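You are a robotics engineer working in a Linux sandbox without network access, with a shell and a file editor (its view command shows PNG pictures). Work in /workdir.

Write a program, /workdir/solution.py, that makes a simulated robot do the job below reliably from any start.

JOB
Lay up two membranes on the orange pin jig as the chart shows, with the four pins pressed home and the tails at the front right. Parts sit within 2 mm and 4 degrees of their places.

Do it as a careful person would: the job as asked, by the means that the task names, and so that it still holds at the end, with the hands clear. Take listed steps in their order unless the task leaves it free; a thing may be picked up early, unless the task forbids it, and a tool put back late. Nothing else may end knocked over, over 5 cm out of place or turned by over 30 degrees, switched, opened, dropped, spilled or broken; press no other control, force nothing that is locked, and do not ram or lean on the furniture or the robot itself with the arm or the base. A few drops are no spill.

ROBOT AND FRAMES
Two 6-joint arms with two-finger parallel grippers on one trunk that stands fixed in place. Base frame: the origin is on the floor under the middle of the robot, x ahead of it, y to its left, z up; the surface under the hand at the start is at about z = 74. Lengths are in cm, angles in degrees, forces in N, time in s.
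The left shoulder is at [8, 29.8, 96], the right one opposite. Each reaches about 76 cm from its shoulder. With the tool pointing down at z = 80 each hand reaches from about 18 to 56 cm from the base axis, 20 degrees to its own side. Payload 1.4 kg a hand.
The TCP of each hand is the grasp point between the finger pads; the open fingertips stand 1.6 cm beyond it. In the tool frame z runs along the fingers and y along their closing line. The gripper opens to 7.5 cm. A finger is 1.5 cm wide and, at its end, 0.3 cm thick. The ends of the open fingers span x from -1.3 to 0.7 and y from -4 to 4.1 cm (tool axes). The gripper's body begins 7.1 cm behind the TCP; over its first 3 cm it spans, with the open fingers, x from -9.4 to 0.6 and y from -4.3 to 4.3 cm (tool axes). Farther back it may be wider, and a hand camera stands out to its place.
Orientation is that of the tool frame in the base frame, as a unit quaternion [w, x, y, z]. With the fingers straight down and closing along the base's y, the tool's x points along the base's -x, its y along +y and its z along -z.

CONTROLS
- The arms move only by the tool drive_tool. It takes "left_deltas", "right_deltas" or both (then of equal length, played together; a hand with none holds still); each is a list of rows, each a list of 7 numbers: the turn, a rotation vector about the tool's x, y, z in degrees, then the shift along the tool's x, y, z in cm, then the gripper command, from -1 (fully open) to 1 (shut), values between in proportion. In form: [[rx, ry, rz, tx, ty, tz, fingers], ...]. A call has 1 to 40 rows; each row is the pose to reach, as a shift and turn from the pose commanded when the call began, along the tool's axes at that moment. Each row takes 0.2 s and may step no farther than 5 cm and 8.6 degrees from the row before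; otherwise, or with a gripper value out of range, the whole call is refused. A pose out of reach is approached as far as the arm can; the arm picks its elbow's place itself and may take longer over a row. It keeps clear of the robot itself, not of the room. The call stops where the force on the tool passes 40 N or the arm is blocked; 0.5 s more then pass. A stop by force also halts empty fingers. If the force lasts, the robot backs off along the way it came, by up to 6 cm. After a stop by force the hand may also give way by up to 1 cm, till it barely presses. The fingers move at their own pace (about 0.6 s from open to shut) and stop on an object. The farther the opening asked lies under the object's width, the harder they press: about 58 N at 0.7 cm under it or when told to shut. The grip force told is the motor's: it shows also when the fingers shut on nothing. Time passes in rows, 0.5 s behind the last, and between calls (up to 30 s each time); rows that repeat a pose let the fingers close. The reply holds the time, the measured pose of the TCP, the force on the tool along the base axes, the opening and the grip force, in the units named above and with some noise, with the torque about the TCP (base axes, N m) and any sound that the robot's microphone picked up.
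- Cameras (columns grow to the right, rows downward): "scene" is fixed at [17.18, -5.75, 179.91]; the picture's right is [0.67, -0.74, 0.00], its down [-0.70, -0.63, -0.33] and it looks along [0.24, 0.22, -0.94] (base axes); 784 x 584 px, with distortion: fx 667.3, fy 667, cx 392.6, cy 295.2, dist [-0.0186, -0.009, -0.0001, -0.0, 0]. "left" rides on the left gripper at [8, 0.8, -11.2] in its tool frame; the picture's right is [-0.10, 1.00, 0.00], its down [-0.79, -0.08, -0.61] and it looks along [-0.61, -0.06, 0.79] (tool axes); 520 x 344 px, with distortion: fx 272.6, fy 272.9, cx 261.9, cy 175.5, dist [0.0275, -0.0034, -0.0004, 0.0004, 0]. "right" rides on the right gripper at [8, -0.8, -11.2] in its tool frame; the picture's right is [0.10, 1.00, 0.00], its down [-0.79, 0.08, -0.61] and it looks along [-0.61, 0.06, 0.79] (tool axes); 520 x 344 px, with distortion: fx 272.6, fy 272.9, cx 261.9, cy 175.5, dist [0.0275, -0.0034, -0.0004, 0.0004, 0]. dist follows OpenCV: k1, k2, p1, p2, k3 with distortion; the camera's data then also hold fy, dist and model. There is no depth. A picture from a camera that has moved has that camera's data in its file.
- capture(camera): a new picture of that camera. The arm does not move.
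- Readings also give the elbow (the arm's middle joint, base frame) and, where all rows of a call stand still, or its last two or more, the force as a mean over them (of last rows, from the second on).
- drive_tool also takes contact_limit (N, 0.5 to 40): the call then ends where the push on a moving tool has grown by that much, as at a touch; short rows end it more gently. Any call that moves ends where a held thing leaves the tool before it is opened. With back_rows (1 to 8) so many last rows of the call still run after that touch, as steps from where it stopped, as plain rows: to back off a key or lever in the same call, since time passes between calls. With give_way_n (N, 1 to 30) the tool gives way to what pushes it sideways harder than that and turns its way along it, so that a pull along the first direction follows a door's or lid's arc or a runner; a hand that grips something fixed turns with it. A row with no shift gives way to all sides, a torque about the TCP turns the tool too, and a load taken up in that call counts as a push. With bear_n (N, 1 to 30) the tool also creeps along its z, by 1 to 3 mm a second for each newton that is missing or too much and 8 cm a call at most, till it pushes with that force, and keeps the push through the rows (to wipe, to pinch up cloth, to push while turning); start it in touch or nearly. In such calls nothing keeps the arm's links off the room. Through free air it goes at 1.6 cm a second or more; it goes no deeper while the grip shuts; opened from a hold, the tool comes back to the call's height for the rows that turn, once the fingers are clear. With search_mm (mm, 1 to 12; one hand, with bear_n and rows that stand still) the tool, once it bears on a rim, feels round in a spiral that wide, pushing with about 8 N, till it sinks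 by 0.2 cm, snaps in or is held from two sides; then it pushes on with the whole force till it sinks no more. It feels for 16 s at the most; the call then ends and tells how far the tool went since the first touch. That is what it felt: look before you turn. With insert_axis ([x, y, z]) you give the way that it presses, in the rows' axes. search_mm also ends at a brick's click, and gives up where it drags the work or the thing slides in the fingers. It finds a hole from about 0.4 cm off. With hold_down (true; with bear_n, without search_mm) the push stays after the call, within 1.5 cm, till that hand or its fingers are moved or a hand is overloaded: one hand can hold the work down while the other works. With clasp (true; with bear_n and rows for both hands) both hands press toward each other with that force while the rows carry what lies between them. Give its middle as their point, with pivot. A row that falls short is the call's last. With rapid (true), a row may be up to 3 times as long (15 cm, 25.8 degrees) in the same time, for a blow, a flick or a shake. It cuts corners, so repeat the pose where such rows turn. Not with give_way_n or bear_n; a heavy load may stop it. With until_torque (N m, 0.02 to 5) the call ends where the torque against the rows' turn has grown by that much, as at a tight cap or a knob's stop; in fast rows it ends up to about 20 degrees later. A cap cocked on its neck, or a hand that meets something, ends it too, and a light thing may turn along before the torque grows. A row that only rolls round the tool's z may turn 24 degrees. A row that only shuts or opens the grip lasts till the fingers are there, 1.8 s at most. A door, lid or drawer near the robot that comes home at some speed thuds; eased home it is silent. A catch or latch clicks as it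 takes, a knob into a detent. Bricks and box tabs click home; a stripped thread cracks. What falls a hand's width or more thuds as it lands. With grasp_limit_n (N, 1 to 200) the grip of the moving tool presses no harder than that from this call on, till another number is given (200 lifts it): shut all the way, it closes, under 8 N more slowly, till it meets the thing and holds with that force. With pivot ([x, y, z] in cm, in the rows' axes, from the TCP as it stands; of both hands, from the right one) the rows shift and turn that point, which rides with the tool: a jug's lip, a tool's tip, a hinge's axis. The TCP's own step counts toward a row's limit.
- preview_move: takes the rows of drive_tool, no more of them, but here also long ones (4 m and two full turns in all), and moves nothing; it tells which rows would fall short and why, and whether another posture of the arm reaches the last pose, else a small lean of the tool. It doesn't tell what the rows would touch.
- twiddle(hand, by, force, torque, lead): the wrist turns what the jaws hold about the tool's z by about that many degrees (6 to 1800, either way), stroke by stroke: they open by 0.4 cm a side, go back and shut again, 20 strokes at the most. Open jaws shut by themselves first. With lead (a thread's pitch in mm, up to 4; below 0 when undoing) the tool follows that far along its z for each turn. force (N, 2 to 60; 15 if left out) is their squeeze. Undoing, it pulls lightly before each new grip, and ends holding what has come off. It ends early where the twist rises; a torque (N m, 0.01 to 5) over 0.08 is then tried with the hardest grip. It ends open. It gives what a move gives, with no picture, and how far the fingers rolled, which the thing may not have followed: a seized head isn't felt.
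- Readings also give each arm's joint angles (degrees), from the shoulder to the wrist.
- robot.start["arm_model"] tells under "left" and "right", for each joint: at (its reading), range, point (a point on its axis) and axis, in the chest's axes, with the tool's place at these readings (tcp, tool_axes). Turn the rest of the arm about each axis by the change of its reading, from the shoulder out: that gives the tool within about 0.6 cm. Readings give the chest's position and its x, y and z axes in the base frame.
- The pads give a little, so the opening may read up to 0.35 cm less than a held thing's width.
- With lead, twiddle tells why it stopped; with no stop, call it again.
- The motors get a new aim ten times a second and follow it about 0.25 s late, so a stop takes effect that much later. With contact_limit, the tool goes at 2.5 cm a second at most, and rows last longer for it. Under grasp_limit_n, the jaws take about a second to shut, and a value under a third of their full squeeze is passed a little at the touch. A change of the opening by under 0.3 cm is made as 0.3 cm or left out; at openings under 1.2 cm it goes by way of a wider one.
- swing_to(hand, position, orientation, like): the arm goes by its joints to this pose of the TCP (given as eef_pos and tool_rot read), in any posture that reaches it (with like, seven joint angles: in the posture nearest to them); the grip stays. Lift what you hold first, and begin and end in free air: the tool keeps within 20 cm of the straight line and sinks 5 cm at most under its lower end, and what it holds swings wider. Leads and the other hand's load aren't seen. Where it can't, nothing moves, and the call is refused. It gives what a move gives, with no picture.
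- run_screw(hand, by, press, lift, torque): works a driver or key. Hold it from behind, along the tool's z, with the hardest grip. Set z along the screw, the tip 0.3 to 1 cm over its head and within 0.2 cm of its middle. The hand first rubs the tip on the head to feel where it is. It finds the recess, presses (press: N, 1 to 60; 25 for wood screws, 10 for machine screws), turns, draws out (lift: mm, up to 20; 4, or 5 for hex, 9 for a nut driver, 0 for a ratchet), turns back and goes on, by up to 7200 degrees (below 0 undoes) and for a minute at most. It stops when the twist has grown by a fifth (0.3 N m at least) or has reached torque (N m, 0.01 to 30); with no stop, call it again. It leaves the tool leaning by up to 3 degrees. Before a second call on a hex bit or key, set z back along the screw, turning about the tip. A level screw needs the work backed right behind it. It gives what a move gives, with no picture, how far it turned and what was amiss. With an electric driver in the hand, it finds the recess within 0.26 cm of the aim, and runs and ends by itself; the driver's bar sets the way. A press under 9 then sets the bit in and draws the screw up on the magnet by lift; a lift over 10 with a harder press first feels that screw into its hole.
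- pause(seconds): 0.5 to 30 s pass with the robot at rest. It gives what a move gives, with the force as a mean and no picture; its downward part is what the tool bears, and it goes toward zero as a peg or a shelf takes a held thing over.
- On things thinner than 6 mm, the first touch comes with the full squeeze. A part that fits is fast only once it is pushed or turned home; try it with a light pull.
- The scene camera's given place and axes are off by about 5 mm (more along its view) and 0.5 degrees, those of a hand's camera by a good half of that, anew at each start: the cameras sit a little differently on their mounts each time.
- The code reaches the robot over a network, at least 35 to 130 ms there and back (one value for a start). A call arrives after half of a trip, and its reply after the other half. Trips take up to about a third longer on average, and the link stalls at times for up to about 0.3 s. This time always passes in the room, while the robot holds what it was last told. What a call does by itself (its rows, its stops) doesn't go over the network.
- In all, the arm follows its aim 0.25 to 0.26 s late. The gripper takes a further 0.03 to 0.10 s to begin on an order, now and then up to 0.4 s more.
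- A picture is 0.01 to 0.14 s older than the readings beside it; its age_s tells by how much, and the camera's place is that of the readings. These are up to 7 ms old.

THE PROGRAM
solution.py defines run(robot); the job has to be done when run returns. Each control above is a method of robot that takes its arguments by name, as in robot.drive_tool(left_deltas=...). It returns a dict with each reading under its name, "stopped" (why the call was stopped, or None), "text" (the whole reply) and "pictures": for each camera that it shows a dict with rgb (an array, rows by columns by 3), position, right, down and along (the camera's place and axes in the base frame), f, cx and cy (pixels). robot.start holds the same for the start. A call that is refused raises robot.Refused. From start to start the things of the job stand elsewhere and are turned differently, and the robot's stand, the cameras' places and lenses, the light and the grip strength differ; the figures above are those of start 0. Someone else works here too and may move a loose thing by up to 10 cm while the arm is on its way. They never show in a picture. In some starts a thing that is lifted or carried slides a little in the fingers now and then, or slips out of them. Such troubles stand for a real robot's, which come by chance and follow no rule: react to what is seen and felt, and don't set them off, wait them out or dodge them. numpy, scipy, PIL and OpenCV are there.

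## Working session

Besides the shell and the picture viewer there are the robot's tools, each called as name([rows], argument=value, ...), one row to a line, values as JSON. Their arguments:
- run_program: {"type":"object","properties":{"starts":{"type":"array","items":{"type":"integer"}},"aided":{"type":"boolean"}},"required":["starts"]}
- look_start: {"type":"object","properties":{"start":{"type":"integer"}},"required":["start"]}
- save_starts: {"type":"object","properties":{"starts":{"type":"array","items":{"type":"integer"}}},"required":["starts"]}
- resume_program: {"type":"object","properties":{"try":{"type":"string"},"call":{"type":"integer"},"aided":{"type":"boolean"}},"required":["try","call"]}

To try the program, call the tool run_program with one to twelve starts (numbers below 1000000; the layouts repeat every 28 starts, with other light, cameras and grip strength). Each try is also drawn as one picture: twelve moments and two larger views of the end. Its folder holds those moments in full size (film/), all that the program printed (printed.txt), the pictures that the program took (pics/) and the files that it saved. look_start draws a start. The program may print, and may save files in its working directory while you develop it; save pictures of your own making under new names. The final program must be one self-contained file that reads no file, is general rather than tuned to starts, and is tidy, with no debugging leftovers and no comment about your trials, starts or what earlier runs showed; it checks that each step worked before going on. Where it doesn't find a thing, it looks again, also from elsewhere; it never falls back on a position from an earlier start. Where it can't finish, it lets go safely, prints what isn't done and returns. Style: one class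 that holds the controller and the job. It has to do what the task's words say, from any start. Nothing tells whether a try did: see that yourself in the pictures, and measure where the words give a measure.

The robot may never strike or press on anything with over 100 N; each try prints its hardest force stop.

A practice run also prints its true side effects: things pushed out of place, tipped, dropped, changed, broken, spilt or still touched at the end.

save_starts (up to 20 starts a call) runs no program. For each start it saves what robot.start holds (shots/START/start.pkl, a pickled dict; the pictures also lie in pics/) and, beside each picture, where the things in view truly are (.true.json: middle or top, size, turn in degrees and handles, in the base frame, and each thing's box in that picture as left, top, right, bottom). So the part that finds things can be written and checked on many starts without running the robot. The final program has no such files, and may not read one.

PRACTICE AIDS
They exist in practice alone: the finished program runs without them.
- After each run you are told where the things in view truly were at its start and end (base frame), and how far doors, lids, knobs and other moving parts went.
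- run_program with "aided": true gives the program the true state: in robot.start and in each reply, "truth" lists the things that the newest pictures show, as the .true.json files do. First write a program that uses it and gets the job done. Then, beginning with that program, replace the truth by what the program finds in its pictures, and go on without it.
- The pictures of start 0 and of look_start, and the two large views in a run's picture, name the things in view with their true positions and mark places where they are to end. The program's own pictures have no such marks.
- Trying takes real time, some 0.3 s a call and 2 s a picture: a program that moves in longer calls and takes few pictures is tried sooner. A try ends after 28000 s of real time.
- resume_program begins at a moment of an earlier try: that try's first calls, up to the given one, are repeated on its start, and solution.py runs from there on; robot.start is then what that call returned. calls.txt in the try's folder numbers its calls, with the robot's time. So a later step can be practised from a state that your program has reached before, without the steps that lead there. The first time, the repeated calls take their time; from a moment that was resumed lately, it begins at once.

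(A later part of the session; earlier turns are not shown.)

```bash
cd /workdir && sed -n 430,800p p3_job.py
```

```text
        return sum(cv2.intersectConvexConvex(corners, np.float32(apply(other.frame, footprint(other.kind))[:, :2]))[0]
                   for other in self.known("jig", "block", "rest") if other is not part)

    def has_room(self, part, goal):
        """Whether a part can slide to a pose without running into anything or off the table."""
        before, after = (apply(frame, footprint(part.kind))[:, 0].max() for frame in (part.frame, goal))
        return goal[0, 3] > self.front + 4 and after < max(self.wall - 0.5, before) and all(
            self.overlap(part, part.frame + share * (goal - part.frame)) < self.overlap(part, part.frame) + 0.1
            for share in (0.25, 0.5, 0.75, 1))

    def stroke(self, part, spots, way, force=None):
        """Lower the shut fingertips to one of these spots of a part and move them along `way`.

        With a `force` they bear down meanwhile.  False if no hand can get there and reach so far."""
        choices = []
        for spot, heading, pitch in itertools.product(spots, range(0, 360, 45), (0, 15, 30)):
            grip = spot @ grip_pose(0, 0, heading, pitch)
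            rooms = [self.room(part.frame @ grip, 0, margin) for margin in (0.3, 0.7)]
            for hand in self.hands if rooms[0] > -0.35 else ():
                cost = max(self.strain(hand, [shift(*move, height) @ part.frame @ grip for height in (0, 3)], 0)
                           for move in ((0, 0), way))
                if np.isfinite(cost):
                    blind = sum(not self.shows(hand, shift(z=height) @ part.frame @ grip, part) for height in (0, 7))
                    aside = abs(wrap(heading - bearing(hand.arm, part.frame @ spot)))
                    cost += 1.5 * blind + pitch / 15 + aside / 60 + hand.parked + (rooms[1] < -0.35)
                    choices.append((cost, hand, grip))
        cost, hand, grip = min(choices, key=lambda choice: choice[0], default=(np.inf, None, None))
        if cost > 7:
            return False
        self.note("stroke", part.kind, hand.name, grip[:3, 3], way, "%.1f" % cost)
        if self.approach(hand, part, grip, 0):
            start = part.frame  # dev
            if force:
                self.press(hand, force, wait=5)
                self.press(hand, force, shift(*way) @ self.tool(hand))
            else:
                self.drive(hand, shift(*way) @ part.frame @ grip, step=0.6)
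            self.note("  force", self.state[hand.name + "_force"])
            hand.watched = None
            self.drive(hand, shift(*(-0.5 * way / norm(way)), 4) @ self.tool(hand), step=1.0)
            if not self.measure(hand, part):
                self.look_at(hand, part)
            self.note("pull", (part.frame - start)[:3, 3], "%.1f" % yaw_of(inv(start) @ part.frame))
        return True

    def push_jig(self, goal):
        """Push the jig by its edges to a pose, each time with the stroke that brings it nearest."""
        def cost(frame):
            gap = distance(frame, goal)
            return max(0, abs(yaw_of(inv(frame) @ goal)) - 3) + gap + 0.2 * gap ** 2

        # Each edge spot has its x toward the jig.
        spots = [turn(z=angle) @ shift(-depth, share * (width - 2.3)) for share in (-1, 0, 1)
                 for angle, depth, width in ((0, 13, 8.8), (90, 8.8, 13), (180, 13, 8.8), (270, 8.8, 13))]
        failures = [0] * len(spots)
        for _ in range(3 * TRIES):
            jig, strokes = self.part("jig"), []
            before = cost(jig.frame)
            self.note("haul", (goal - jig.frame)[:2, 3], "%.0f" % yaw_of(inv(jig.frame) @ goal))
            for index, spot in enumerate(spots):
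                start = jig.frame @ spot @ shift(-1.9)
                for angle, length in itertools.product((-25, 0, 25), (1, 2, 3, 5, 7, 10)):
                    way = length * (start @ turn(z=angle))[:2, 0]
                    frame = pushed_jig(jig.frame, spot, way)
                    if (cost(frame) < before - 1.5 * 3 ** failures[index] and start[0, 3] < self.wall
                            and self.has_room(jig, frame)):
                        strokes.append((cost(frame), index, way + 1.2 * start[:2, 0]))
            used = next((index for _, index, way in sorted(strokes, key=lambda stroke: stroke[0])
                         if self.stroke(jig, [spots[index] @ shift(-1.9, 0, -0.7)], way)), None)
            if used is None:
                return
            failures[used] += cost(jig.frame) > before - 1

    def move_block(self, goal):
        """Lift the block and set it down at `goal`, either way round."""
        grips = [(abs(x) / 3 + abs(pitch) / 15, grip_pose(x, -0.7, heading, pitch))
                 for x in (0, 3.5, -3.5) for heading in (0, 180) for pitch in (0, 15, 28, -15)]
        for _ in range(5):
            block = self.part("block")
            if distance(block.frame, goal) < 1.5:
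                return
            cost, hand, grip, end = min(
                ((extra + hand.parked + self.strain(hand, [block.frame @ grip, end @ grip], OPEN)
                  + abs(yaw_of(inv(block.frame) @ end)) / 90, hand, grip, end)
                 for hand, (extra, grip), end in itertools.product(self.hands, grips, (goal, goal @ turn(z=180)))),
                key=lambda choice: choice[0])
            self.note("block plan", hand.name, grip[:3, 3], cost)
            if np.isfinite(cost) and self.approach(hand, block, grip, OPEN):
                self.forget(block)
                hand.load = SimpleNamespace(kind="block", frame=inv(grip), origin=end @ grip)
                self.drive(hand, width=0, wait=3, grasp_limit_n=FULL_SQUEEZE)
                self.put_down(hand)
                self.look_at(hand, self.part("block"))
        raise RuntimeError("the pin block could not be moved")

    def turn_jig(self):
        """Turn the jig round till its tails' end lies to the right.  The block, which is in the way, rides on it."""
        jig_home, block_home = self.part("jig").frame, self.part("block").frame
        self.move_block(jig_home @ level(HALVES[0][0], 0, PLATE_Z - TABLE_Z, 90))
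        self.seat = inv(self.part("jig").frame) @ self.part("block").frame
        self.forget(self.part("block"))
        room = min(self.wall - JIG_RADIUS - 1.5, self.front + JIG_RADIUS - 3)
        clear = apply(block_home, footprint("block"))[:, 0].max() + EXTENTS["jig"][2] + 3
        for x in (room, np.clip(clear, jig_home[0, 3] - 3, jig_home[0, 3])):
            self.push_jig(level(x, *jig_home[1:3, 3], JIG_YAW))
        self.add("block", self.part("jig").frame @ self.seat)
        self.seat = None
        self.move_block(block_home)
        if self.jig_is_turned():
            raise RuntimeError("the jig could not be turned round")

    def way_nearer(self, part, shoulder, length):
        """The pose at this distance to which a part can slide that is nearest to a shoulder; None if none gains much."""
        goals = [shift(*(length * turn(z=angle)[:2, 0])) @ part.frame for angle in range(0, 360, 15)]
        return min((goal for goal in goals if length > 1.5 and self.has_room(part, goal)
                    and distance(goal, shoulder) < distance(part.frame, shoulder) - length / 3),
                   key=lambda goal: distance(goal, shoulder), default=None)

    def ease(self, plan):
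        """Slide a film that is hard to bring, its rest or the jig to a better place; False if nothing helps."""
        film, jig, rest = plan.film, self.part("jig"), self.rest_near(plan.film)
        if film.loose and (plan.cost > 9 or film.misses > 1) and film.moved < 5 and self.slide_film(plan):
            return True
        shoulder = min((shift(*hand.arm.base) for hand in self.hands), key=lambda base: distance(base, film.frame))
        goal = self.way_nearer(rest, shoulder, NUDGE - rest.moved) if rest and self.films_on(rest) else None
        if plan.cost > 5 and distance(film.frame, shoulder) > 50 and goal is not None:
            self.note("ease", "rest", (goal - rest.frame)[:2, 3], plan.cost)
            guide = min(self.films_on(rest), key=lambda mate: distance(mate.frame, rest.frame))
            spots = [shift(inv(guide.frame)[0] @ rest.frame[:, 3], side * y, -1.3)
                     for side in (-1, 1) for y in (3.9, 4.5, 5.1)]
            start, way = rest.frame, (goal - rest.frame)[:2, 3]
            if self.stroke(guide, spots, way * (1 + 0.7 / norm(way)), REST_PUSH):
                rest.moved += max(0.5, distance(start, rest.frame))
                return True
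        goal = self.way_nearer(jig, shoulder, NUDGE - jig.moved)
        if plan.cost > 10 and goal is not None:
            self.note("ease", "jig", (goal - jig.frame)[:2, 3], plan.cost)
            jig.moved = NUDGE
            self.push_jig(goal)
            return True
        return False

    def slide_film(self, plan):
        """Drag a film that lies badly to a place where the fingers get at it; False if there is none."""
        film, choices = plan.film, []
        start = self.settled(film, film.frame, 0.4)
        gaps = self.clearance(apply(start, FILM_POINTS), but=film)
        for angle, length in itertools.product(range(0, 360, 45), (3, 7)):
            way = length * turn(z=yaw_of(start) + angle)[:2, 0]
            path = [apply(shift(*(share * way)) @ start, FILM_POINTS) for share in (0.25, 0.5, 0.75, 1)]
            blocked = [(self.clearance(points, but=film) < -0.3).sum() for points in path]
            if max(blocked) <= (gaps < -0.3).sum() and not blocked[-1] and self.on_table(path[-1]):
                goal = self.settled(film, flattened(shift(*way) @ start), 3)
                cost = min(self.plan_film(hand, film, plan.index, goal).cost for hand in self.hands)
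                reach = min(distance(goal, shift(*hand.arm.base)) for hand in self.hands)
                choices.append((min(cost, 30) + length / 4 + reach / 3, cost, way))
        spots = sorted((shift(x, y, 0.3) for (x, y, _), gap in zip(FILM_POINTS, gaps) if gap < 0.7 and abs(y) < 2.5),
                       key=lambda spot: norm(spot[:2, 3]))
        for _, cost, way in sorted(choices, key=lambda choice: choice[0])[:3]:
            self.note("slide", way, cost, plan.cost, film.misses)
            if (cost < plan.cost - 1 or film.misses > 1 or np.isinf(plan.cost)) and any(
                    self.stroke(film, spots[first:first + 4], way, TOUCH) for first in range(0, len(spots), 4)):
                film.moved, film.misses = film.moved + 1, 0
                return True
        return False

    def on_table(self, points):
        beside = abs(points[:, 1] - self.part("jig").frame[1, 3])
        return points[:, 0].min() > self.front - 3 and points[:, 0].max() < self.wall + 8 and beside.max() < 50

    def settled(self, film, frame, most):
        """This pose of a film, raised or lowered by at most so much till the film just touches what is under it."""
        return shift(z=-np.clip(self.clearance(apply(frame, FILM_POINTS), -0.3, film).min(), -most, most)) @ frame

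    # ------------------------------------------------------------ pins

    def pins_in(self, view, middle, radius):
        """The likeliest standing and fallen pin within `radius` of `middle`, on the table or on the jig."""
        camera, jig = inv(view.pose), self.part("jig").frame
        for part in self.known("block", "rest", *LAYERS):
            top = footprint(part.kind, 0.1 if part.kind == "block" else 0.8)
            hide(view, camera @ part.frame, np.vstack([top, top - (0, 0, part.frame[2, 3] - TABLE_Z)]), 1)
        ring = circle_edges(0, 0, 0.7, False, MARKS, 12)[:, :3]
        for frame in self.seated_pins():
            hide(view, camera @ frame, np.vstack([ring, ring + (0, 0, 2)]), 1)
        marks = SimpleNamespace(**{**vars(view), "hidden": 0 * view.hidden})
        for bush in BUSHES:
            hide(marks, camera @ jig @ bush, ring, 1)
        for half, (x0, x1, y0, y1) in itertools.product(HALVES, PATCHES):
            hide(marks, camera @ jig @ shift(*half), list(itertools.product((x0, x1), (y0, y1), (0,))), 1)
        x, y = np.meshgrid(*(centre + np.arange(-half, half, 0.15) for centre, half in zip(middle, radius)))
        x = np.clip(x, self.front - 2, self.wall + 1)
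        on_jig = covers("jig", apply(inv(jig), np.dstack([x, y, 0 * x])).T).T
        return find_pins(view, np.dstack([x, y, np.where(on_jig, PLATE_Z, TABLE_Z)]), marks.hidden)

    def seated_pins(self):
        """Where pins stand out of the jig, or may stand out of the block."""
        return ([jig.frame @ BUSHES[index] for jig in self.known("jig") for index in self.pins]
                + [block.frame @ shift(x) for block in self.known("block") for x in self.sockets])

    def measure_pin(self, hand, pin, view):
        self.gauge(hand, view)
        score, frame = self.pins_in(view, pin.frame[:2, 3], (2.5, 2.5))[pin.kind]
        self.note("measure " + pin.kind, "%.2f" % score, frame[:3, 3], "%.0f" % yaw_of(frame))
        if score < 0.33:
            return False
        jig, turned = self.part("jig").frame, (inv(pin.frame) @ frame)[0, 0] < 0
        pin.frame = frame @ turn(z=180 * (turned and not self.on_clean_spot(frame)))
        for bush in BUSHES if pin.kind == "pin" else ():
            if distance(jig @ bush, frame) < 0.45:
                pin.frame = shift(*(jig @ bush)[:2, 3], PLATE_Z - 0.3)
        return True

    def on_clean_spot(self, frame):
        return any(distance(self.part("jig").frame @ spot, frame) < 2 for spot in CLEAN_SPOTS)

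    def examine(self, place):
        """Look at a place from two sides; note a pin there, standing or fallen, if both pictures agree on one."""
        hand, looks = self.nearer_hand(place), []
        for aside in (-35, 35):
            view = self.view_of(hand, place, aside, 7)
            self.gauge(hand, view)
            looks.append({kind: (score, inv(self.part("jig").frame) @ frame)
                          for kind, (score, frame) in self.pins_in(view, place[:2, 3], (5, 5)).items()})
        merits = {kind: (looks[0][kind][0] + looks[1][kind][0]) / 2
                  - 0.15 * min(2, distance(looks[0][kind][1], looks[1][kind][1])) for kind in looks[0]}
        kind = max(merits, key=merits.get)
        _, frame = max((look[kind] for look in looks), key=lambda entry: entry[0])
        self.note("examine", kind, np.array(list(merits.values())), (self.part("jig").frame @ frame)[:3, 3], "%.0f" % yaw_of(self.part("jig").frame @ frame))
        return merits[kind] > 0.27 and bool(self.add(kind, self.part("jig").frame @ frame, loose=True))

    def look_for_pin(self):
        """Search for a pin where it left the hand, then all over the table; if it isn't seen, try the block again."""
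        lost, self.lost = self.lost, None
        if lost is not None and self.examine(lost):
            return
        centre = self.part("jig").frame[:2, 3]
        for aside, ahead in itertools.product((0,) if self.sockets else (0, -16, 16, -32, 32), (-20, -9, 0)):
            place = shift(*centre + (ahead, aside), TABLE_Z)
            hand = self.nearer_hand(place)
            self.travel(hand, self.within_reach(hand, place @ grip_pose(0, 13, 0), 10), PIN_GAP)
            view = self.see(hand)
            self.gauge(hand, view)
            score, frame = max(self.pins_in(view, place[:2, 3] + (5, 0), (18, 18)).values(), key=lambda fit: fit[0])
            self.note("stray", frame[:3, 3], "%.2f" % score)
            if score > 0.4 and self.examine(frame):
                return
        if lost is None or not self.sockets:
            self.sockets = list(SOCKETS)
        else:
            self.sockets += [x for x in SOCKETS if x not in self.sockets
                             and distance(self.part("block").frame @ shift(x), lost) < 2]

    def low_strain(self, hand, tool, pin):
        """The cost of a pose at a fallen pin, with the fingertips on the ground and the hand leaning far over."""
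        cost = self.strain(hand, [tool, shift(z=4) @ tool], PIN_GAP)
        for margin, penalty in ((0, np.inf), (0.15, 5), (0.3, 3), (0.6, 2)):
            if np.isfinite(cost) and (self.room(tool, PIN_GAP, margin, pin) < -0.2
                                      or self.clearance(apply(tool, body_points()), 0.7 + 3 * margin, pin).min() < 0.1):
                return cost + penalty
        return cost

    def plan_fallen(self, pin):
        """How to take a fallen pin: cost, hand, grip, and the tool's pose at which to let it go.

        With the hand leaning far back, and then far forward, the pin is stood on its foot.  For that
        it is first laid on a clean spot, where its point shows well, and turned to suit."""
        def grip(x, heading, pitch):
            tool = grip_pose(x, 0, heading, pitch)
            return shift(z=dip(tool)) @ tool

        tipping, plans = grip(-0.2, 0, -33), []
        places = [self.part("jig").frame @ spot @ turn(z=yaw) for spot in CLEAN_SPOTS for yaw in range(0, 360, 15)]
        if self.on_clean_spot(pin.frame):
            for hand, end in itertools.product(self.hands, places @ turn(y=5) @ inv(FOOT) @ tipping):
                cost = self.low_strain(hand, pin.frame @ tipping, pin) + self.low_strain(hand, end, pin)
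                plans.append((cost + distance(end, pin.frame) / 10, hand, tipping, end))
        costs = [min(self.low_strain(hand, place @ tipping, pin) for hand in self.hands) for place in places]
        for hand, x, heading, pitch in itertools.product(self.hands, (0, -0.8, 0.7), (0, 180), (0, 15, 30, -15)):
            plain = grip(x, heading, pitch)
            cost, y = min((self.low_strain(hand, pin.frame @ shift(y=y) @ plain, pin) + y * y, y)
                          for y in (0, 0.6, -0.6, 0.9, -0.9, 1.2, -1.2))
            cost += 6 + abs(x) + abs(pitch) / 15
            plans += [(cost + costs[index] + self.strain(hand, [places[index] @ plain], PIN_GAP), hand,
                       shift(y=y) @ plain, places[index] @ plain) for index in np.argsort(costs)[:30]]
        return min(plans, key=lambda plan: plan[0])

    def move_fallen(self, pin):
        """Stand a fallen pin up, or bring it a step nearer to that."""
        cost, hand, grip, end = self.plan_fallen(pin)
        self.note("lying", hand.name, "%.1f" % cost, grip[:3, 3], "tilt %.0f" % tilt_of(grip @ DOWN), end[:3, 3], "%.0f" % tilt_of(end @ DOWN))
        if np.isinf(cost):
            raise RuntimeError("a pin has fallen where it can't be gripped")
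        end = inv(self.part("jig").frame) @ end
        if self.approach(hand, pin, shift(z=0.35) @ grip, PIN_GAP):
            self.shut_on_ground(hand, PIN_SQUEEZE)
            self.forget(pin)
            self.note("gripped", self.opening(hand), (inv(pin.frame @ grip) @ self.tool(hand))[:3, 3], rotation_vector(inv(pin.frame @ grip) @ self.tool(hand)), "up %.2f" % (self.tool(hand) - pin.frame @ grip)[2, 3], self.state[hand.name + "_wrist_torque"])
            hand.load = SimpleNamespace(kind="pin", frame=inv(grip) @ FOOT, origin=end)
            self.put_down(hand)

    def pin_heading(self, hand, place, pitch, part=None):
        """The cost of the best way to face an upright pin at `place` (of a part, if given), and its heading there."""
        choices = []
        for aside in range(-105, 106, 15):
            heading = bearing(hand.arm, place) + aside
            goals = [place @ grip_pose(0, height, heading, pitch) for height in (0.5, 3.5)]
            cost = abs(aside) / 90 + self.strain(hand, goals, PIN_GAP)
            if part and part.kind == "block":
                cost += abs(np.cos(np.radians(heading)))
            elif part:
                cost += 10 * (self.room(goals[0], PIN_GAP, 0.3, part) < 0)
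            choices.append((cost, heading))
        return min(choices)

    def plan_pin(self, bush):
        """The easiest way to bring a pin to a bush; one that stands loose comes before those in the block."""
        sources = [(pin, 0, shift(z=PIN_DEPTH)) for pin in self.known("pin")]
        plans, sources = [], sources or [(self.part("block"), x, shift(x)) for x in self.sockets]
        for hand, pitch in itertools.product(self.hands, (0, 10, 20, 28, 35)):
            cost = self.pin_heading(hand, self.part("jig").frame @ bush, pitch)[0] + abs(pitch - 10) / 10
            for part, socket, waist in sources if np.isfinite(cost) else ():
                extra, heading = self.pin_heading(hand, part.frame @ waist, pitch, part)
                plans.append(SimpleNamespace(cost=cost + extra - 0.5 * (not hand.parked), hand=hand, pitch=pitch,
                                             part=part, socket=socket, grip=waist @ grip_pose(0, 0.5, heading, pitch)))
        return min((plan for plan in plans if np.isfinite(plan.cost)), key=lambda plan: plan.cost, default=None)

    def take_pin(self, plan):
        """Grip a standing pin and lift it."""
        hand, part = plan.hand, plan.part
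        if not self.approach(hand, part, plan.grip, PIN_GAP):
            return
        self.drive(hand, width=0, wait=3, grasp_limit_n=FULL_SQUEEZE)
        if part.kind == "block":
            self.sockets.remove(plan.socket)
            self.measure(hand, part)
        else:
            self.forget(part)
        if not self.holds(hand, "pin"):
            self.note("empty", self.opening(hand))
            self.lost = part.frame if part.kind == "pin" else None
            self.let_go(hand, PIN_GAP)
            return
        foot = part.frame @ shift(plan.socket, 0, -PIN_DEPTH * (part.kind == "block"))
        held = inv(self.tool(hand)) @ foot
        self.note("pin", held[:3, 3], held[:3, 2], self.opening(hand))
        held = shift(held[0, 3], 0, held[2, 3]) @ turn(y=np.degrees(np.arctan2(held[0, 2], held[2, 2])))
        spot = CLEAN_SPOTS[0] @ turn(z=self.pin_heading(hand, self.part("jig").frame @ CLEAN_SPOTS[0], plan.pitch)[1])
        hand.load = SimpleNamespace(kind="pin", frame=held, origin=spot @ inv(held))
        self.rise(hand, 2.5)

    def press_pin(self, hand, bush, pitch):
        """Feel the held pin into a bush and press it till it snaps home."""
        jig, pin = self.part("jig"), hand.load
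        heading = self.pin_heading(hand, jig.frame @ bush, pitch)[1]
        spots = np.array(list(itertools.product(np.linspace(-0.5, 0.5, 21), repeat=2)))
        doubt = spots @ turn(z=heading)[:2, :2] / (0.22, 0.13)      # the jaws centre the pin in one direction only
        chances = 1 / (1 + (doubt ** 2).sum(1)) ** 2

        def over(spot, height):
            return jig.frame @ bush @ level(*spot, height, heading) @ inv(pin.frame)

        def look():
            if hand.load and self.measure(hand, jig):
                return (inv(jig.frame @ bush) @ self.tool(hand) @ pin.frame)[:3, 3]
            return None

        self.travel(hand, over((0, 0), CARRY_Z - PLATE_Z))
        foot = look()
        if foot is None or norm(foot[:2]) > 3:
            return False
```

```bash
cd /workdir && sed -n 800,1070p p3_job.py; cat devwrap.py stress.py
```

```text
            return False
        for attempt in range(2 * TRIES):
            spot = spots[chances.argmax()]
            for height in (1.3, 0.5, 0.3, 0.25, 0.2, 0.2)[attempt > 0:]:
                if foot is None or foot[2] < -0.15 or (0.08 < foot[2] < 0.5 and norm(foot[:2] - spot) < 0.1):
                    break
                self.drive(hand, over(spot, height), step=1.5, wait=1)
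                foot = look()
            self.note("over bush", spot, foot)
            for _ in range(2):
                if foot is not None and foot[2] > -0.15:
                    self.drive(hand, over(spot, -0.35), step=0.3, wait=1)
                    foot = look()
                    self.note("pecked", foot, self.state[hand.name + "_force"])
            if foot is None:
                return False
            if foot[2] < -0.15 or attempt % 4 == 3:
                self.press(hand, PIN_PUSH, wait=9, search_mm=4 if foot[2] < -0.15 else 7)
                snapped = "snap" in self.state["text"]
                foot = look()
                self.note("pressed", snapped, foot)
                if foot is None or snapped or foot[2] < 0.15 - PIN_DEPTH:
                    return snapped or foot is not None
            chances *= 1 - 0.9 * np.exp(-((spots - foot[:2]) ** 2).sum(1) / 0.13 ** 2)
            self.rise(hand, 1.2 - foot[2])
            foot = look()
        return False

    def set_pin(self, index):
        """Bring a pin to this bush and press it home."""
        for _ in range(2 * TRIES):
            if self.lost is not None or not (self.sockets or self.known("pin", "fallen")):
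                self.look_for_pin()
            if self.known("fallen"):
                self.move_fallen(self.part("fallen"))
                continue
            plan = self.plan_pin(BUSHES[index])
            if plan is None:
                break
            hand = plan.hand
            self.note("pin plan", index, plan.part.kind, hand.name, plan.pitch, plan.socket, round(plan.cost, 1))
            self.take_pin(plan)
            if hand.load and self.press_pin(hand, BUSHES[index], plan.pitch):
                self.pins.append(index)
                self.let_go(hand, PIN_GAP)
                self.lost = None
                return
            if hand.load:
                self.put_down(hand)
                self.look_at(hand, self.part("jig"))
        raise RuntimeError("a pin could not be set")

    # ------------------------------------------------------------ films

    def half(self, index):
        return self.part("jig").frame @ shift(*HALVES[index])

    def waiting(self, kind):
        """The halves on which a film of this kind comes next."""
        return [index for index, count in enumerate(self.laid) if count == LAYERS.index(kind)]

    def plan_lean(self, hand, place, grip):
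        """The cost of the best lean of a film, held by `grip`, over a place, and that lean as a pose."""
        best = (np.inf, np.eye(4))
        for cost, roll, pitch in LEANS:
            lean = shift(y=HOLES[0][1]) @ turn(roll, pitch) @ shift(y=-HOLES[0][1])
            cost += 8 * max(0.0, dip(lean @ grip) - 1.3)
            if cost < best[0] and abs((lean @ grip)[2, 1]) < 0.27:
                cost += self.strain(hand, [place @ shift(z=height) @ lean @ grip for height in (1, 3)], FILM_GAP)
                best = min(best, (cost, lean), key=lambda entry: entry[0])
        return best

    def plan_film(self, hand, film, index, frame):
        """The easiest grip with which a hand can take a film from this pose to a half of the jig."""
        best = SimpleNamespace(cost=np.inf, film=film, index=index)
        if max(distance(place, shift(*hand.arm.base)) for place in (frame, self.half(index))) > 70:
            return best
        for cost, x, depth, heading, pitch, roll in FILM_GRIPS:
            if cost >= best.cost:
                break
            tool = frame @ grip_pose(x, 0, heading, pitch, roll)
            cost += self.strain(hand, [shift(z=height) @ tool for height in (-depth, 1.5)], FILM_GAP)
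            if cost >= best.cost:
                continue
            room = min(self.room(tool, GRIP_WIDTHS[film.kind], 0.1, film), self.room(tool, FILM_GAP, 0.1, film) + 0.25)
            grounded, sink = room < depth + 0.1, min(depth, room)
            bite = sink - EXTENTS[film.kind][2] * abs(np.sin(np.radians(roll)))
            if bite < (-0.2 if grounded else 0.25):
                continue
            grip = grip_pose(x, -sink, heading, pitch, roll)
            cost += grounded + (bite < 0.25) + 3 * (self.room(tool, FILM_GAP, 0.8, film) < sink - 0.6)
            cost += self.plan_lean(hand, self.half(index), grip)[0] if cost < best.cost else 0
            if cost < best.cost:
                best = SimpleNamespace(cost=cost, film=film, index=index, hand=hand, grip=grip, grounded=grounded)
                best.text = (x, round(float(sink), 2), heading, pitch, roll, bool(grounded))  # dev
        return best

    def plan_layer(self, kind):
        """The plan for the film of this kind that is to be laid next."""
        def plan(film, index):
            frame = self.settled(film, film.frame, 0.4 * film.loose)
            return min((self.plan_film(hand, film, index, frame) for hand in self.hands), key=lambda plan: plan.cost)

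        def effort(plan):
            hand = self.hands[int(plan.film.frame[1, 3] < self.half(0)[1, 3])]
            return plan.cost if np.isfinite(plan.cost) else 100 + distance(shift(*hand.arm.base), self.half(plan.index))

        if self.lacking(kind) > 0:
            self.look_around(kind)
        choices = [[plan(film, index) for film, index in zip(self.known(kind), order)]
                   for order in itertools.permutations(self.waiting(kind))]
        plans = min(choices, key=lambda plans: sum(map(effort, plans)))
        return min(plans, key=lambda plan: (not plan.film.loose, plan.cost))

    def take_film(self, plan):
        """Grip a film by its long edges.  Where it lies on something, the fingertips slide over that."""
        hand, film = plan.hand, plan.film
        film.misses += 1
        if not self.approach(hand, film, shift(z=0.35 * plan.grounded) @ plan.grip, FILM_GAP):
            return
        if plan.grounded:
            self.shut_on_ground(hand, FILM_SQUEEZE)
        else:
            self.drive(hand, width=0, wait=3, grasp_limit_n=FILM_SQUEEZE)
        if not self.holds(hand, film.kind):
            self.note("empty grip", self.opening(hand))
            self.let_go(hand, FILM_GAP)
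            film.loose = True
            self.look_at(hand, film)
            return
        self.forget(film)
        frame = inv(self.tool(hand)) @ film.frame
        frame = shift(y=-(frame @ shift(inv(frame)[0, 3]))[1, 3]) @ frame
        hand.load = SimpleNamespace(kind=film.kind, frame=frame, origin=self.tool(hand))
        self.see(hand)
        self.rise(hand, 2)

    def thread_film(self, hand, index):
        """Line the held film up over a half and lower its holes onto the pins."""
        jig, film = self.part("jig"), hand.load

        def over(height):
            lean = self.plan_lean(hand, self.half(index), inv(film.frame))[1]
            return self.half(index) @ shift(z=height) @ lean @ inv(film.frame)

        def look():
            if hand.load and self.measure(hand, jig):
                self.note("holes", (apply(inv(self.half(index)) @ self.tool(hand) @ film.frame, np.c_[HOLES, (0, 0)]) - np.c_[HOLES, (0, 0)]).ravel())
                return holes_off(inv(self.half(index)) @ self.tool(hand) @ film.frame)
            return None

        self.travel(hand, over(CARRY_Z - PLATE_Z + 1))
        for attempt in range(TRIES):
            off = look()
            if off is None or off.aside > 4:
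                return False
            if off.aside > 0.15 + 0.02 * attempt or off.lower > 3.1:
                self.drive(hand, over(2.7), step=1.5, wait=1)
                continue
            low = max(0.6, dip(shift(z=-PLATE_Z) @ over(0)) + 0.2)
            for _ in range(2):
                self.drive(hand, over(low), step=0.5, wait=1)
                off = look()
                if off is None:
                    return False
                if off.aside > 0.35 or off.upper < low + 0.3:
                    break
            if off.aside < 0.35 and off.upper < max(1.85, low + 0.3):
                return True
            self.rise(hand, 2.3)
        return False

    def is_laid(self, view, kind, index):
        """Whether the picture shows a film of this kind flat on the pins of a half."""
        place, fits = inv(view.pose) @ self.part("jig").frame @ laid_pose(kind, index), []
        for left, right in ((0, 0), (1.9, 0), (0, 1.9), (1.9, 1.9)):
            guess = place @ shift(z=(left + right) / 2) @ turn(y=3.6 * (left - right))
            fit = track(view, guess, MODELS[kind], (3, 3, 2, 0.5, 0.5, 0.5), signed=False)
            self.note("  laid?", left, right, fit and (round(fit.fit, 2), round(fit.score), np.array(fit.share), np.array(list(vars(holes_off(inv(place) @ fit.frame)).values())), kind_fits(view, fit.frame, kind), tab_is_missing(view, fit.frame)))
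            if fit and fit.fit > (0.6 if left or right else 0.5) and kind_fits(view, fit.frame, kind):
                fits += [] if kind == "clear" and tab_is_missing(view, fit.frame) else [fit]
        fit = best_fit(fits)
        off = fit and holes_off(inv(place) @ fit.frame)
        self.note("laid", kind, "fit %.2f" % (fit.fit if fit else 0), off and np.array(list(vars(off).values())), "[]" * (not fit))
        return bool(fit) and off.aside < 0.5 and off.upper < 0.9

    def check_film(self, hand, film):
        """Look at a film that has left the hand.  It joins a stack if it lies flat on the pins."""
        for index in self.waiting(film.kind):
            for _ in range(2 if distance(film.frame, self.half(index)) < 4 else 0):
                view = self.look_at(hand, self.part("jig"))
                if view and self.is_laid(view, film.kind, index):
                    self.laid[index] += 1
                    self.forget(film)
                    return True
                hand = self.hands[hand is self.hands[0]]
        self.look_at(hand, film)
        return False

    def lay_film(self, kind):
        """Bring one film of this kind onto a half that waits for it."""
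        for _ in range(TRIES):
            plan = self.plan_layer(kind)
            for _ in range(TRIES):
                if not self.ease(plan):
                    break
                plan = self.plan_layer(kind)
            if not np.isfinite(plan.cost):
                break
            self.note("film plan", kind, plan.hand.name, plan.index, plan.text, plan.film.loose, round(plan.cost, 1))
            hand = plan.hand
            self.take_film(plan)
            for _ in range(3):
                if hand.load and self.thread_film(hand, plan.index):
                    self.let_go(hand, 6.6)
                elif hand.load:
                    self.look_at(hand, self.part("jig"))
            self.put_down(hand)
            if any(film.loose and self.check_film(hand, film) for film in self.known(kind)):
                return
        raise RuntimeError(f"a {kind} film could not be laid")

    # ------------------------------------------------------------ the whole job

    def prepare(self):
        """Find everything, and let each hand learn its error from the jig."""
        self.look_around("jig", "block", *LAYERS)
        for green in self.known("green"):
            films = [min(self.known(kind), key=lambda film: distance(film.frame, green.frame)) for kind in LAYERS]
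            middle = np.median([(inv(green.frame) @ film.frame)[1, 3] for film in films])
            rest = self.add("rest", green.frame @ shift(y=RIB_PITCH * round(middle / RIB_PITCH)))
            for film in films:
                place = inv(rest.frame) @ film.frame
                film.rib = level(0, RIB_PITCH * round(place[1, 3] / RIB_PITCH), 0, 180 * (place[0, 0] < 0))
                film.rest, film.loose = rest, distance(place, film.rib) > 3
            self.follow(green)
        for hand in self.hands[::-1]:
            for _ in range(3):
                if self.look_at(hand, self.part("jig")):
                    break
        self.wall = max(self.wall, apply(self.part("jig").frame, footprint("jig"))[:, 0].max() + 2)
        self.front = min(apply(part.frame, footprint(part.kind))[:, 0].min() for part in self.known("block", "rest"))

    def jig_is_turned(self):
        return abs(wrap(yaw_of(self.part("jig").frame) - JIG_YAW)) > 45

    def run(self):
        try:
            self.prepare()
            for index in range(len(BUSHES)):
                self.set_pin(index)
            if self.jig_is_turned():
                self.turn_jig()
            for kind in LAYERS:
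                while self.waiting(kind):
                    self.lay_film(kind)
        except (RuntimeError, self.robot.Refused) as trouble:
            print("Not finished:", trouble)
        for hand in self.hands:
            self.put_down(hand)
            self.park(hand)


def run(robot):
    MembraneJob(robot).run()


# ---- development wrapper
import sys, pickle, time
np.set_printoptions(precision=2, suppress=True, linewidth=200)
class Logged:
    def __init__(s,robot): s.robot=robot; s.start=robot.start; s.Refused=robot.Refused; s.log=[('start',{},robot.start)]; s.notes=[]
    def __getattr__(s,name):
        f=getattr(s.robot,name)
        def call(**k):
            r=f(**k); s.log.append((name,k,r))
            x=[l[:170] for l in r['text'].split('\n') if not l.startswith(('left_','right_','chest','t:','left j','right j','taken','stops so far','head pan'))]
            if x: print('   #',len(s.log)-1,name,x)
            return r
        return call
def _note(self,*a):
    print(len(self.robot.log)-1,*a,flush=True)
    self.robot.notes.append((len(self.robot.log)-1,a[0],[(h.error.copy(),h.load and (h.load.kind,h.load.frame.copy())) for h in self.hands],[(p.kind,p.frame.copy()) for p in getattr(self,'parts',[])],list(self.laid),[getattr(h,'mount',None) for h in self.hands]))
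MembraneJob.note=_note
def run(robot):
    out=sys.stdout; sys.stdout=open('out.txt','w'); R=Logged(robot); t=time.process_time()
    try:
        MembraneJob(R).run(); R.capture(camera='scene')
    finally:
        print('cpu %.0f'%(time.process_time()-t)); sys.stdout.flush()
        for n,k,r in R.log:
            for p in r.get('pictures',{}).values(): p['rgb']=cv2.imencode('.png',np.ascontiguousarray(p['rgb']))[1]
        pickle.dump((R.log,R.notes),open('log2.pkl','wb'))
        out.write(''.join(l for l in open('out.txt') if l.startswith(('Not ','Done','The '))))

# ---- practice only: let things fall at a random point of their first carry
DROP=@KINDS@
_drive=MembraneJob.drive
def _stress(self,hand,goal=None,width=None,step=3.5,wait=0,**o):
    if not hasattr(self,'rng'):
        self.rng=np.random.default_rng(int(abs(self.robot.start['left_eef_pos'][0]*100+self.robot.start['right_eef_pos'][1]*1000))+@SEED@); self.done=set()
    ld=hand.load
    if ld and ld.kind in DROP and goal is not None and not o:
        key=(ld.kind,sum(self.laid),len(self.pins))
        if key not in self.done and not hasattr(ld,'left'): ld.left=int(self.rng.integers(@LO@,@HI@)); self.done.add(key)
        if hasattr(ld,'left'):
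            path=poses_between(hand.arm,self.tool(hand),goal,step)
            if len(path)>=ld.left:
                _drive(self,hand,path[ld.left-1],None,step)
                if hand.load:
                    hand.load=None; w=self.opening(hand); _drive(self,hand,None,min(OPEN,w+1.2),wait=2); hand.load=ld
                    self.note('dropped',ld.kind,(self.tool(hand)@ld.frame)[:3,3]); _drive(self,hand,None,0,wait=3)
                    if hand.load: del ld.left
                return
            ld.left-=len(path)
    _drive(self,hand,goal,width,step,wait,**o)
MembraneJob.drive=_stress
```

run_program(starts=[0,9,13,4], aided=true)

```text
start 0: the program ran to its end; ended at 407 s after 303 calls; force stops 0; side effects: none; picture: runs/036_start0/film.png
truly, at the start (base frame, cm): pin jig middle [48.5, 19.0, 74.6], turned -90.0 degrees; clear keypad film middle [38.9, 49.0, 76.0], turned -115.0 degrees; green keypad film middle [47.1, 45.2, 76.0], turned -115.0 degrees; white spacer film middle [56.0, 43.1, 76.0], turned -115.0 degrees; white spacer film middle [39.4, -14.5, 76.0], turned -80.0 degrees; clear keypad film middle [48.6, -14.8, 76.0], turned -80.0 degrees; green keypad film middle [57.5, -13.2, 76.0], turned -80.0 degrees; register pin middle [31.4, 26.9, 75.7], turned -90.0 degrees; register pin middle [31.4, 23.5, 75.7], turned -90.0 degrees; register pin middle [31.4, 20.1, 75.7], turned -90.0 degrees; register pin middle [31.4, 16.7, 75.7], turned -90.0 degrees; pin block middle [31.4, 21.8, 74.6], turned -90.0 degrees; film rest middle [47.9, 46.9, 75.0], turned -115.0 degrees; film rest middle [48.3, -12.9, 75.0], turned -80.0 degrees
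truly, at the end (base frame, cm): pin jig middle [48.6, 18.8, 74.6], turned -90.0 degrees; clear keypad film middle [38.9, 49.0, 76.0], turned -115.0 degrees; green keypad film middle [47.1, 45.2, 76.0], turned -115.0 degrees; white spacer film middle [56.0, 43.1, 76.0], turned -115.0 degrees; white spacer film middle [39.4, -14.5, 76.0], turned -80.0 degrees; clear keypad film middle [48.6, -14.8, 76.0], turned -80.0 degrees; green keypad film middle [57.5, -13.2, 76.0], turned -80.0 degrees; register pin middle [54.1, 27.9, 75.7], turned -82.0 degrees; register pin middle [54.1, 12.1, 75.7], turned -7.0 degrees; register pin middle [45.7, 27.9, 75.7], turned -113.0 degrees; register pin middle [45.7, 12.1, 75.7], turned -111.0 degrees; film rest middle [47.9, 46.9, 75.0], turned -115.0 degrees; pin block middle [31.4, 22.0, 74.6], turned -90.0 degrees; digital scale tare button middle [56.2, -70.5, 97.9], slid to -0.0 (shut 0.0, open 0.2); digital scale middle [64.8, -65.0, 96.9], turned -90.0 degrees
truly, parts that move: digital scale tare button slides from 0 (shut) to 2 (open) mm: -0 at the start, -0 to -0 on the way, -0 at the end

start 9: the program ran to its end; ended at 710 s after 515 calls; force stops 0; side effects: none; picture: runs/036_start9/film.png
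truly, at the start (base frame, cm): pin jig middle [51.5, 10.2, 74.6], turned -80.0 degrees; clear keypad film middle [38.5, 37.1, 76.0], turned -86.0 degrees; green keypad film middle [47.5, 37.7, 76.0], turned -86.0 degrees; white spacer film middle [56.4, 40.2, 76.0], turned -86.0 degrees; white spacer film middle [39.1, -19.0, 76.0], turned -87.0 degrees; clear keypad film middle [48.1, -20.4, 76.0], turned -87.0 degrees; green keypad film middle [57.1, -19.9, 76.0], turned -87.0 degrees; register pin middle [35.5, 5.4, 75.7], turned -92.0 degrees; register pin middle [35.4, 2.0, 75.7], turned -92.0 degrees; register pin middle [35.3, -1.4, 75.7], turned -92.0 degrees; register pin middle [35.2, -4.8, 75.7], turned -92.0 degrees; pin block middle [35.4, 0.3, 74.6], turned -92.0 degrees; film rest middle [48.0, -18.5, 75.0], turned -87.0 degrees; film rest middle [47.4, 39.6, 75.0], turned -86.0 degrees; lay-up chart middle [76.1, 13.5, 87.3], turned -89.0 degrees
truly, at the end (base frame, cm): pin jig middle [55.7, 5.7, 74.6], turned -79.0 degrees; clear keypad film middle [38.5, 37.1, 76.0], turned -86.0 degrees; white spacer film middle [39.1, -19.0, 76.0], turned -87.0 degrees; clear keypad film middle [48.1, -20.4, 76.0], turned -87.0 degrees; green keypad film middle [57.1, -19.9, 76.0], turned -87.0 degrees; register pin middle [55.4, 1.4, 76.7], turned -102.0 degrees; register pin middle [59.4, 15.7, 75.7], turned -26.0 degrees; register pin middle [62.3, 0.2, 75.7], turned -118.0 degrees; register pin middle [51.1, 14.1, 75.7], turned 65.0 degrees; film rest middle [47.4, 39.6, 75.0], turned -86.0 degrees; film rest middle [48.0, -18.5, 75.0], turned -87.0 degrees
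Not finished: a pin has fallen where it can't be gripped

start 13: the program ran to its end; ended at 468 s after 339 calls; force stops 0; side effects: none; picture: runs/036_start13/film.png
truly, at the start (base frame, cm): pin jig middle [48.5, 4.0, 74.6], turned -90.0 degrees; clear keypad film middle [39.0, 32.7, 76.0], turned -75.0 degrees; green keypad film middle [47.7, 35.0, 76.0], turned -75.0 degrees; white spacer film middle [55.9, 39.2, 76.0], turned -75.0 degrees; white spacer film middle [35.2, -30.6, 76.0], turned -71.0 degrees; clear keypad film middle [44.4, -29.5, 76.0], turned -71.0 degrees; green keypad film middle [52.9, -26.6, 76.0], turned -71.0 degrees; register pin middle [32.8, 11.4, 75.7], turned -82.0 degrees; register pin middle [33.3, 8.1, 75.7], turned -82.0 degrees; register pin middle [33.8, 4.7, 75.7], turned -82.0 degrees; register pin middle [34.2, 1.4, 75.7], turned -82.0 degrees; pin block middle [33.5, 6.4, 74.6], turned -82.0 degrees; film rest middle [43.7, -27.7, 75.0], turned -71.0 degrees; door lever middle [8.9, 72.2, 102.1], turned to -0.0 degrees (shut 0.0, open 40.0); film rest middle [47.2, 36.9, 75.0], turned -75.0 degrees
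truly, at the end (base frame, cm): pin jig middle [48.6, 4.1, 74.6], turned -90.0 degrees; clear keypad film middle [39.0, 32.7, 76.0], turned -75.0 degrees; green keypad film middle [47.7, 35.0, 76.0], turned -75.0 degrees; white spacer film middle [55.9, 39.2, 76.0], turned -75.0 degrees; white spacer film middle [35.2, -30.6, 76.0], turned -71.0 degrees; clear keypad film middle [44.4, -29.5, 76.0], turned -71.0 degrees; green keypad film middle [52.9, -26.6, 76.0], turned -71.0 degrees; register pin middle [45.7, 13.2, 75.7], turned -101.0 degrees; register pin middle [54.1, 13.1, 75.7], turned -77.0 degrees; register pin middle [37.8, 0.5, 74.4], turned -4.0 degrees; register pin middle [54.1, -2.7, 75.7], turned -66.0 degrees; door lever middle [8.9, 72.2, 102.1], turned to -0.0 degrees (shut 0.0, open 40.0); film rest middle [47.2, 36.9, 75.0], turned -75.0 degrees; film rest middle [43.7, -27.7, 75.0], turned -71.0 degrees
truly, parts that move: door lever turns from 0 (shut) to 40 (open) degrees: -0 at the start, -0 to -0 on the way, -0 at the end
Not finished: a pin has fallen where it can't be gripped

start 4: the program ran to its end; ended at 519 s after 389 calls; force stops 0; side effects: none; picture: runs/036_start4/film.png
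truly, at the start (base frame, cm): pin jig middle [38.5, 19.0, 74.6], turned -90.0 degrees; clear keypad film middle [24.3, 49.3, 76.0], turned -107.0 degrees; green keypad film middle [32.9, 46.7, 76.0], turned -107.0 degrees; white spacer film middle [42.1, 45.9, 76.0], turned -107.0 degrees; white spacer film middle [33.4, -5.7, 76.0], turned -90.0 degrees; clear keypad film middle [42.4, -7.6, 76.0], turned -90.0 degrees; green keypad film middle [51.4, -7.5, 76.0], turned -90.0 degrees; register pin middle [23.8, 12.6, 75.7], turned -87.0 degrees; register pin middle [24.0, 9.2, 75.7], turned -87.0 degrees; register pin middle [24.2, 5.9, 75.7], turned -87.0 degrees; register pin middle [24.4, 2.5, 75.7], turned -87.0 degrees; pin block middle [24.1, 7.5, 74.6], turned -87.0 degrees; film rest middle [42.4, -5.7, 75.0], turned -90.0 degrees; film rest middle [33.5, 48.5, 75.0], turned -107.0 degrees; lay-up chart middle [66.3, 14.9, 87.3], turned -89.0 degrees
truly, at the end (base frame, cm): pin jig middle [38.5, 18.9, 74.6], turned -90.0 degrees; clear keypad film middle [24.3, 49.3, 76.0], turned -107.0 degrees; green keypad film middle [32.9, 46.7, 76.0], turned -107.0 degrees; white spacer film middle [42.1, 45.9, 76.0], turned -107.0 degrees; white spacer film middle [33.4, -5.7, 76.0], turned -90.0 degrees; clear keypad film middle [42.4, -7.6, 76.0], turned -90.0 degrees; green keypad film middle [51.4, -7.5, 76.0], turned -90.0 degrees; register pin middle [35.6, 12.2, 75.7], turned -55.0 degrees; register pin middle [44.0, 12.2, 75.7], turned -35.0 degrees; film rest middle [33.5, 48.5, 75.0], turned -107.0 degrees; digital scale tare button middle [46.2, -70.5, 97.9], slid to -0.0 (shut 0.0, open 0.2); digital scale middle [54.8, -65.0, 96.9], turned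 -90.0 degrees; pin block middle [24.2, 7.5, 74.6], turned -87.0 degrees; top tool chest drawer middle [46.5, -80.0, 86.3], slid to 0.0 (shut 0.0, open 37.5)
truly, parts that move: digital scale tare button slides from 0 (shut) to 2 (open) mm: -0 at the start, -0 to -0 on the way, -0 at the end; top tool chest drawer slides from 0 (shut) to 375 (open) mm: 0 at the start, 0 to 0 on the way, 0 at the end; door lever turns from 0 (shut) to 40 (open) degrees: -0 at the start, -0 to -0 on the way, -0 at the end
```

```bash
cd /workdir && python3 chk.py 036; cat t36.py; python3 t36.py 036_start9 | cut -c1-220 | tail -70
```

```text
036_start0 298 cpu 52 pecks 10 plans 0 23:dropped-pin 60:dropped-pin 61:slipped-pin 66:examine-fallen 66:lying 95:examine-fallen 95:lying 109:mf 121:examine-pin 161:dropped-pin 162:slipped-pin 167:examine-fallen 167:lying 192:examine-fallen 192:lying 218:examine-pin 267:dropped-pin 268:slipped-pin 273:examine-pin
036_start4 384 cpu 100 pecks 12 plans 0 33:dropped-pin 34:slipped-pin 39:examine-pin 87:dropped-pin 88:slipped-pin 93:examine-fallen 98:oor 102:examine-fallen 144:dropped-pin 145:slipped-pin 150:examine-fallen 150:lying 175:examine-fallen 175:lying 199:examine-pin 263:dropped-pin 264:slipped-pin 269:examine-fallen 273:oor 274:oor 276:oor 277:oor 278:oor 279:oor 280:examine-fallen 288:oor 289:oor 290:oor 291:oor 294:oor
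036_start9 513 cpu 125 pecks 12 plans 0 28:dropped-pin 29:slipped-pin 34:examine-fallen 34:lying 60:examine-fallen 60:lying 89:examine-pin 156:dropped-pin 157:slipped-pin 163:examine-fallen 163:lying 168:lying 175:lying 179:lying 183:lying 192:lying 198:lying 205:lying 211:lying 222:lying 233:lying 238:lying 241:lying 247:lying 250:lying 254:lying 265:lying 321:dropped-pin 322:slipped-pin 327:examine-fallen
036_start13 337 cpu 61 pecks 8 plans 0 32:dropped-pin 33:slipped-pin 38:examine-fallen 38:lying 65:examine-fallen 65:lying 89:examine-pin 185:dropped-pin 186:slipped-pin 192:examine-fallen 192:lying 219:examine-fallen 219:lying 249:examine-pin 289:dropped-pin 290:slipped-pin 295:examine-pin 330:dropped-pin 331:slipped-pin 337:examine-fallen 337:lying Not finished: a pin has fallen where it can't be gripped
# pin events with the truth
import sys,re,numpy as np
from show import load,folder
L=load(sys.argv[1]); lo,hi=(int(x) for x in sys.argv[2:4]) if len(sys.argv)>2 else (0,9999)
def loose(i):
    for j in range(i,-1,-1):
        T=L[j][2].get('truth'); T=T['things'] if isinstance(T,dict) else T or []
        if L[j][0]=='capture':
            J=[t for t in T if t['name']=='pin jig']
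            return [(*t['centre'],t.get('tilt')) for t in T if t['name']=='register pin' and (t.get('tilt',0)>5 or abs(t['centre'][2]-75.7)>0.05)]
for l in open(folder(sys.argv[1])+'/out.txt'):
    w=l.split()
    if w and w[0].isdigit() and lo<=int(w[0])<=hi and (w[1] in('dropped','examine','lying','gripped','set','stray','empty','pressed','approached') or w[1:3]==['pin','plan'] or (len(sys.argv)>4 and w[1]=='measure' and w[2] in('pin','fallen','failed'))):
        if w[1]=='approached' and float(w[3])<0.5 and float(w[4])<0.4: continue
        print(re.sub(r' +',' ',l.rstrip())[:150], loose(int(w[0])) if w[1] in('examine','stray','measure') else '')Traceback (most recent call last):
  File "/workdir/t36.py", line 4, in <module>
    L=load(sys.argv[1]); lo,hi=(int(x) for x in sys.argv[2:4]) if len(sys.argv)>2 else (0,9999)
  File "/workdir/show.py", line 6, in load
    L=pickle.load(open(folder(run)+'/log2.pkl','rb'))
                       ~~~~~~^^^^^
  File "/workdir/show.py", line 4, in folder
    a=str(run).split('_'); return glob.glob(f'/workdir/runs/{int(a[0]):03d}_start{a[1] if len(a)>1 else "*"}')[0]
                                  ~~~~~~~~~~~~~~~~~~~~~~~~~~~~~~~~~~~~~~~~~~~~~~~~~~~~~~~~~~~~~~~~~~~~~~~~~~~~^^^
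IndexError: list index out of range
```

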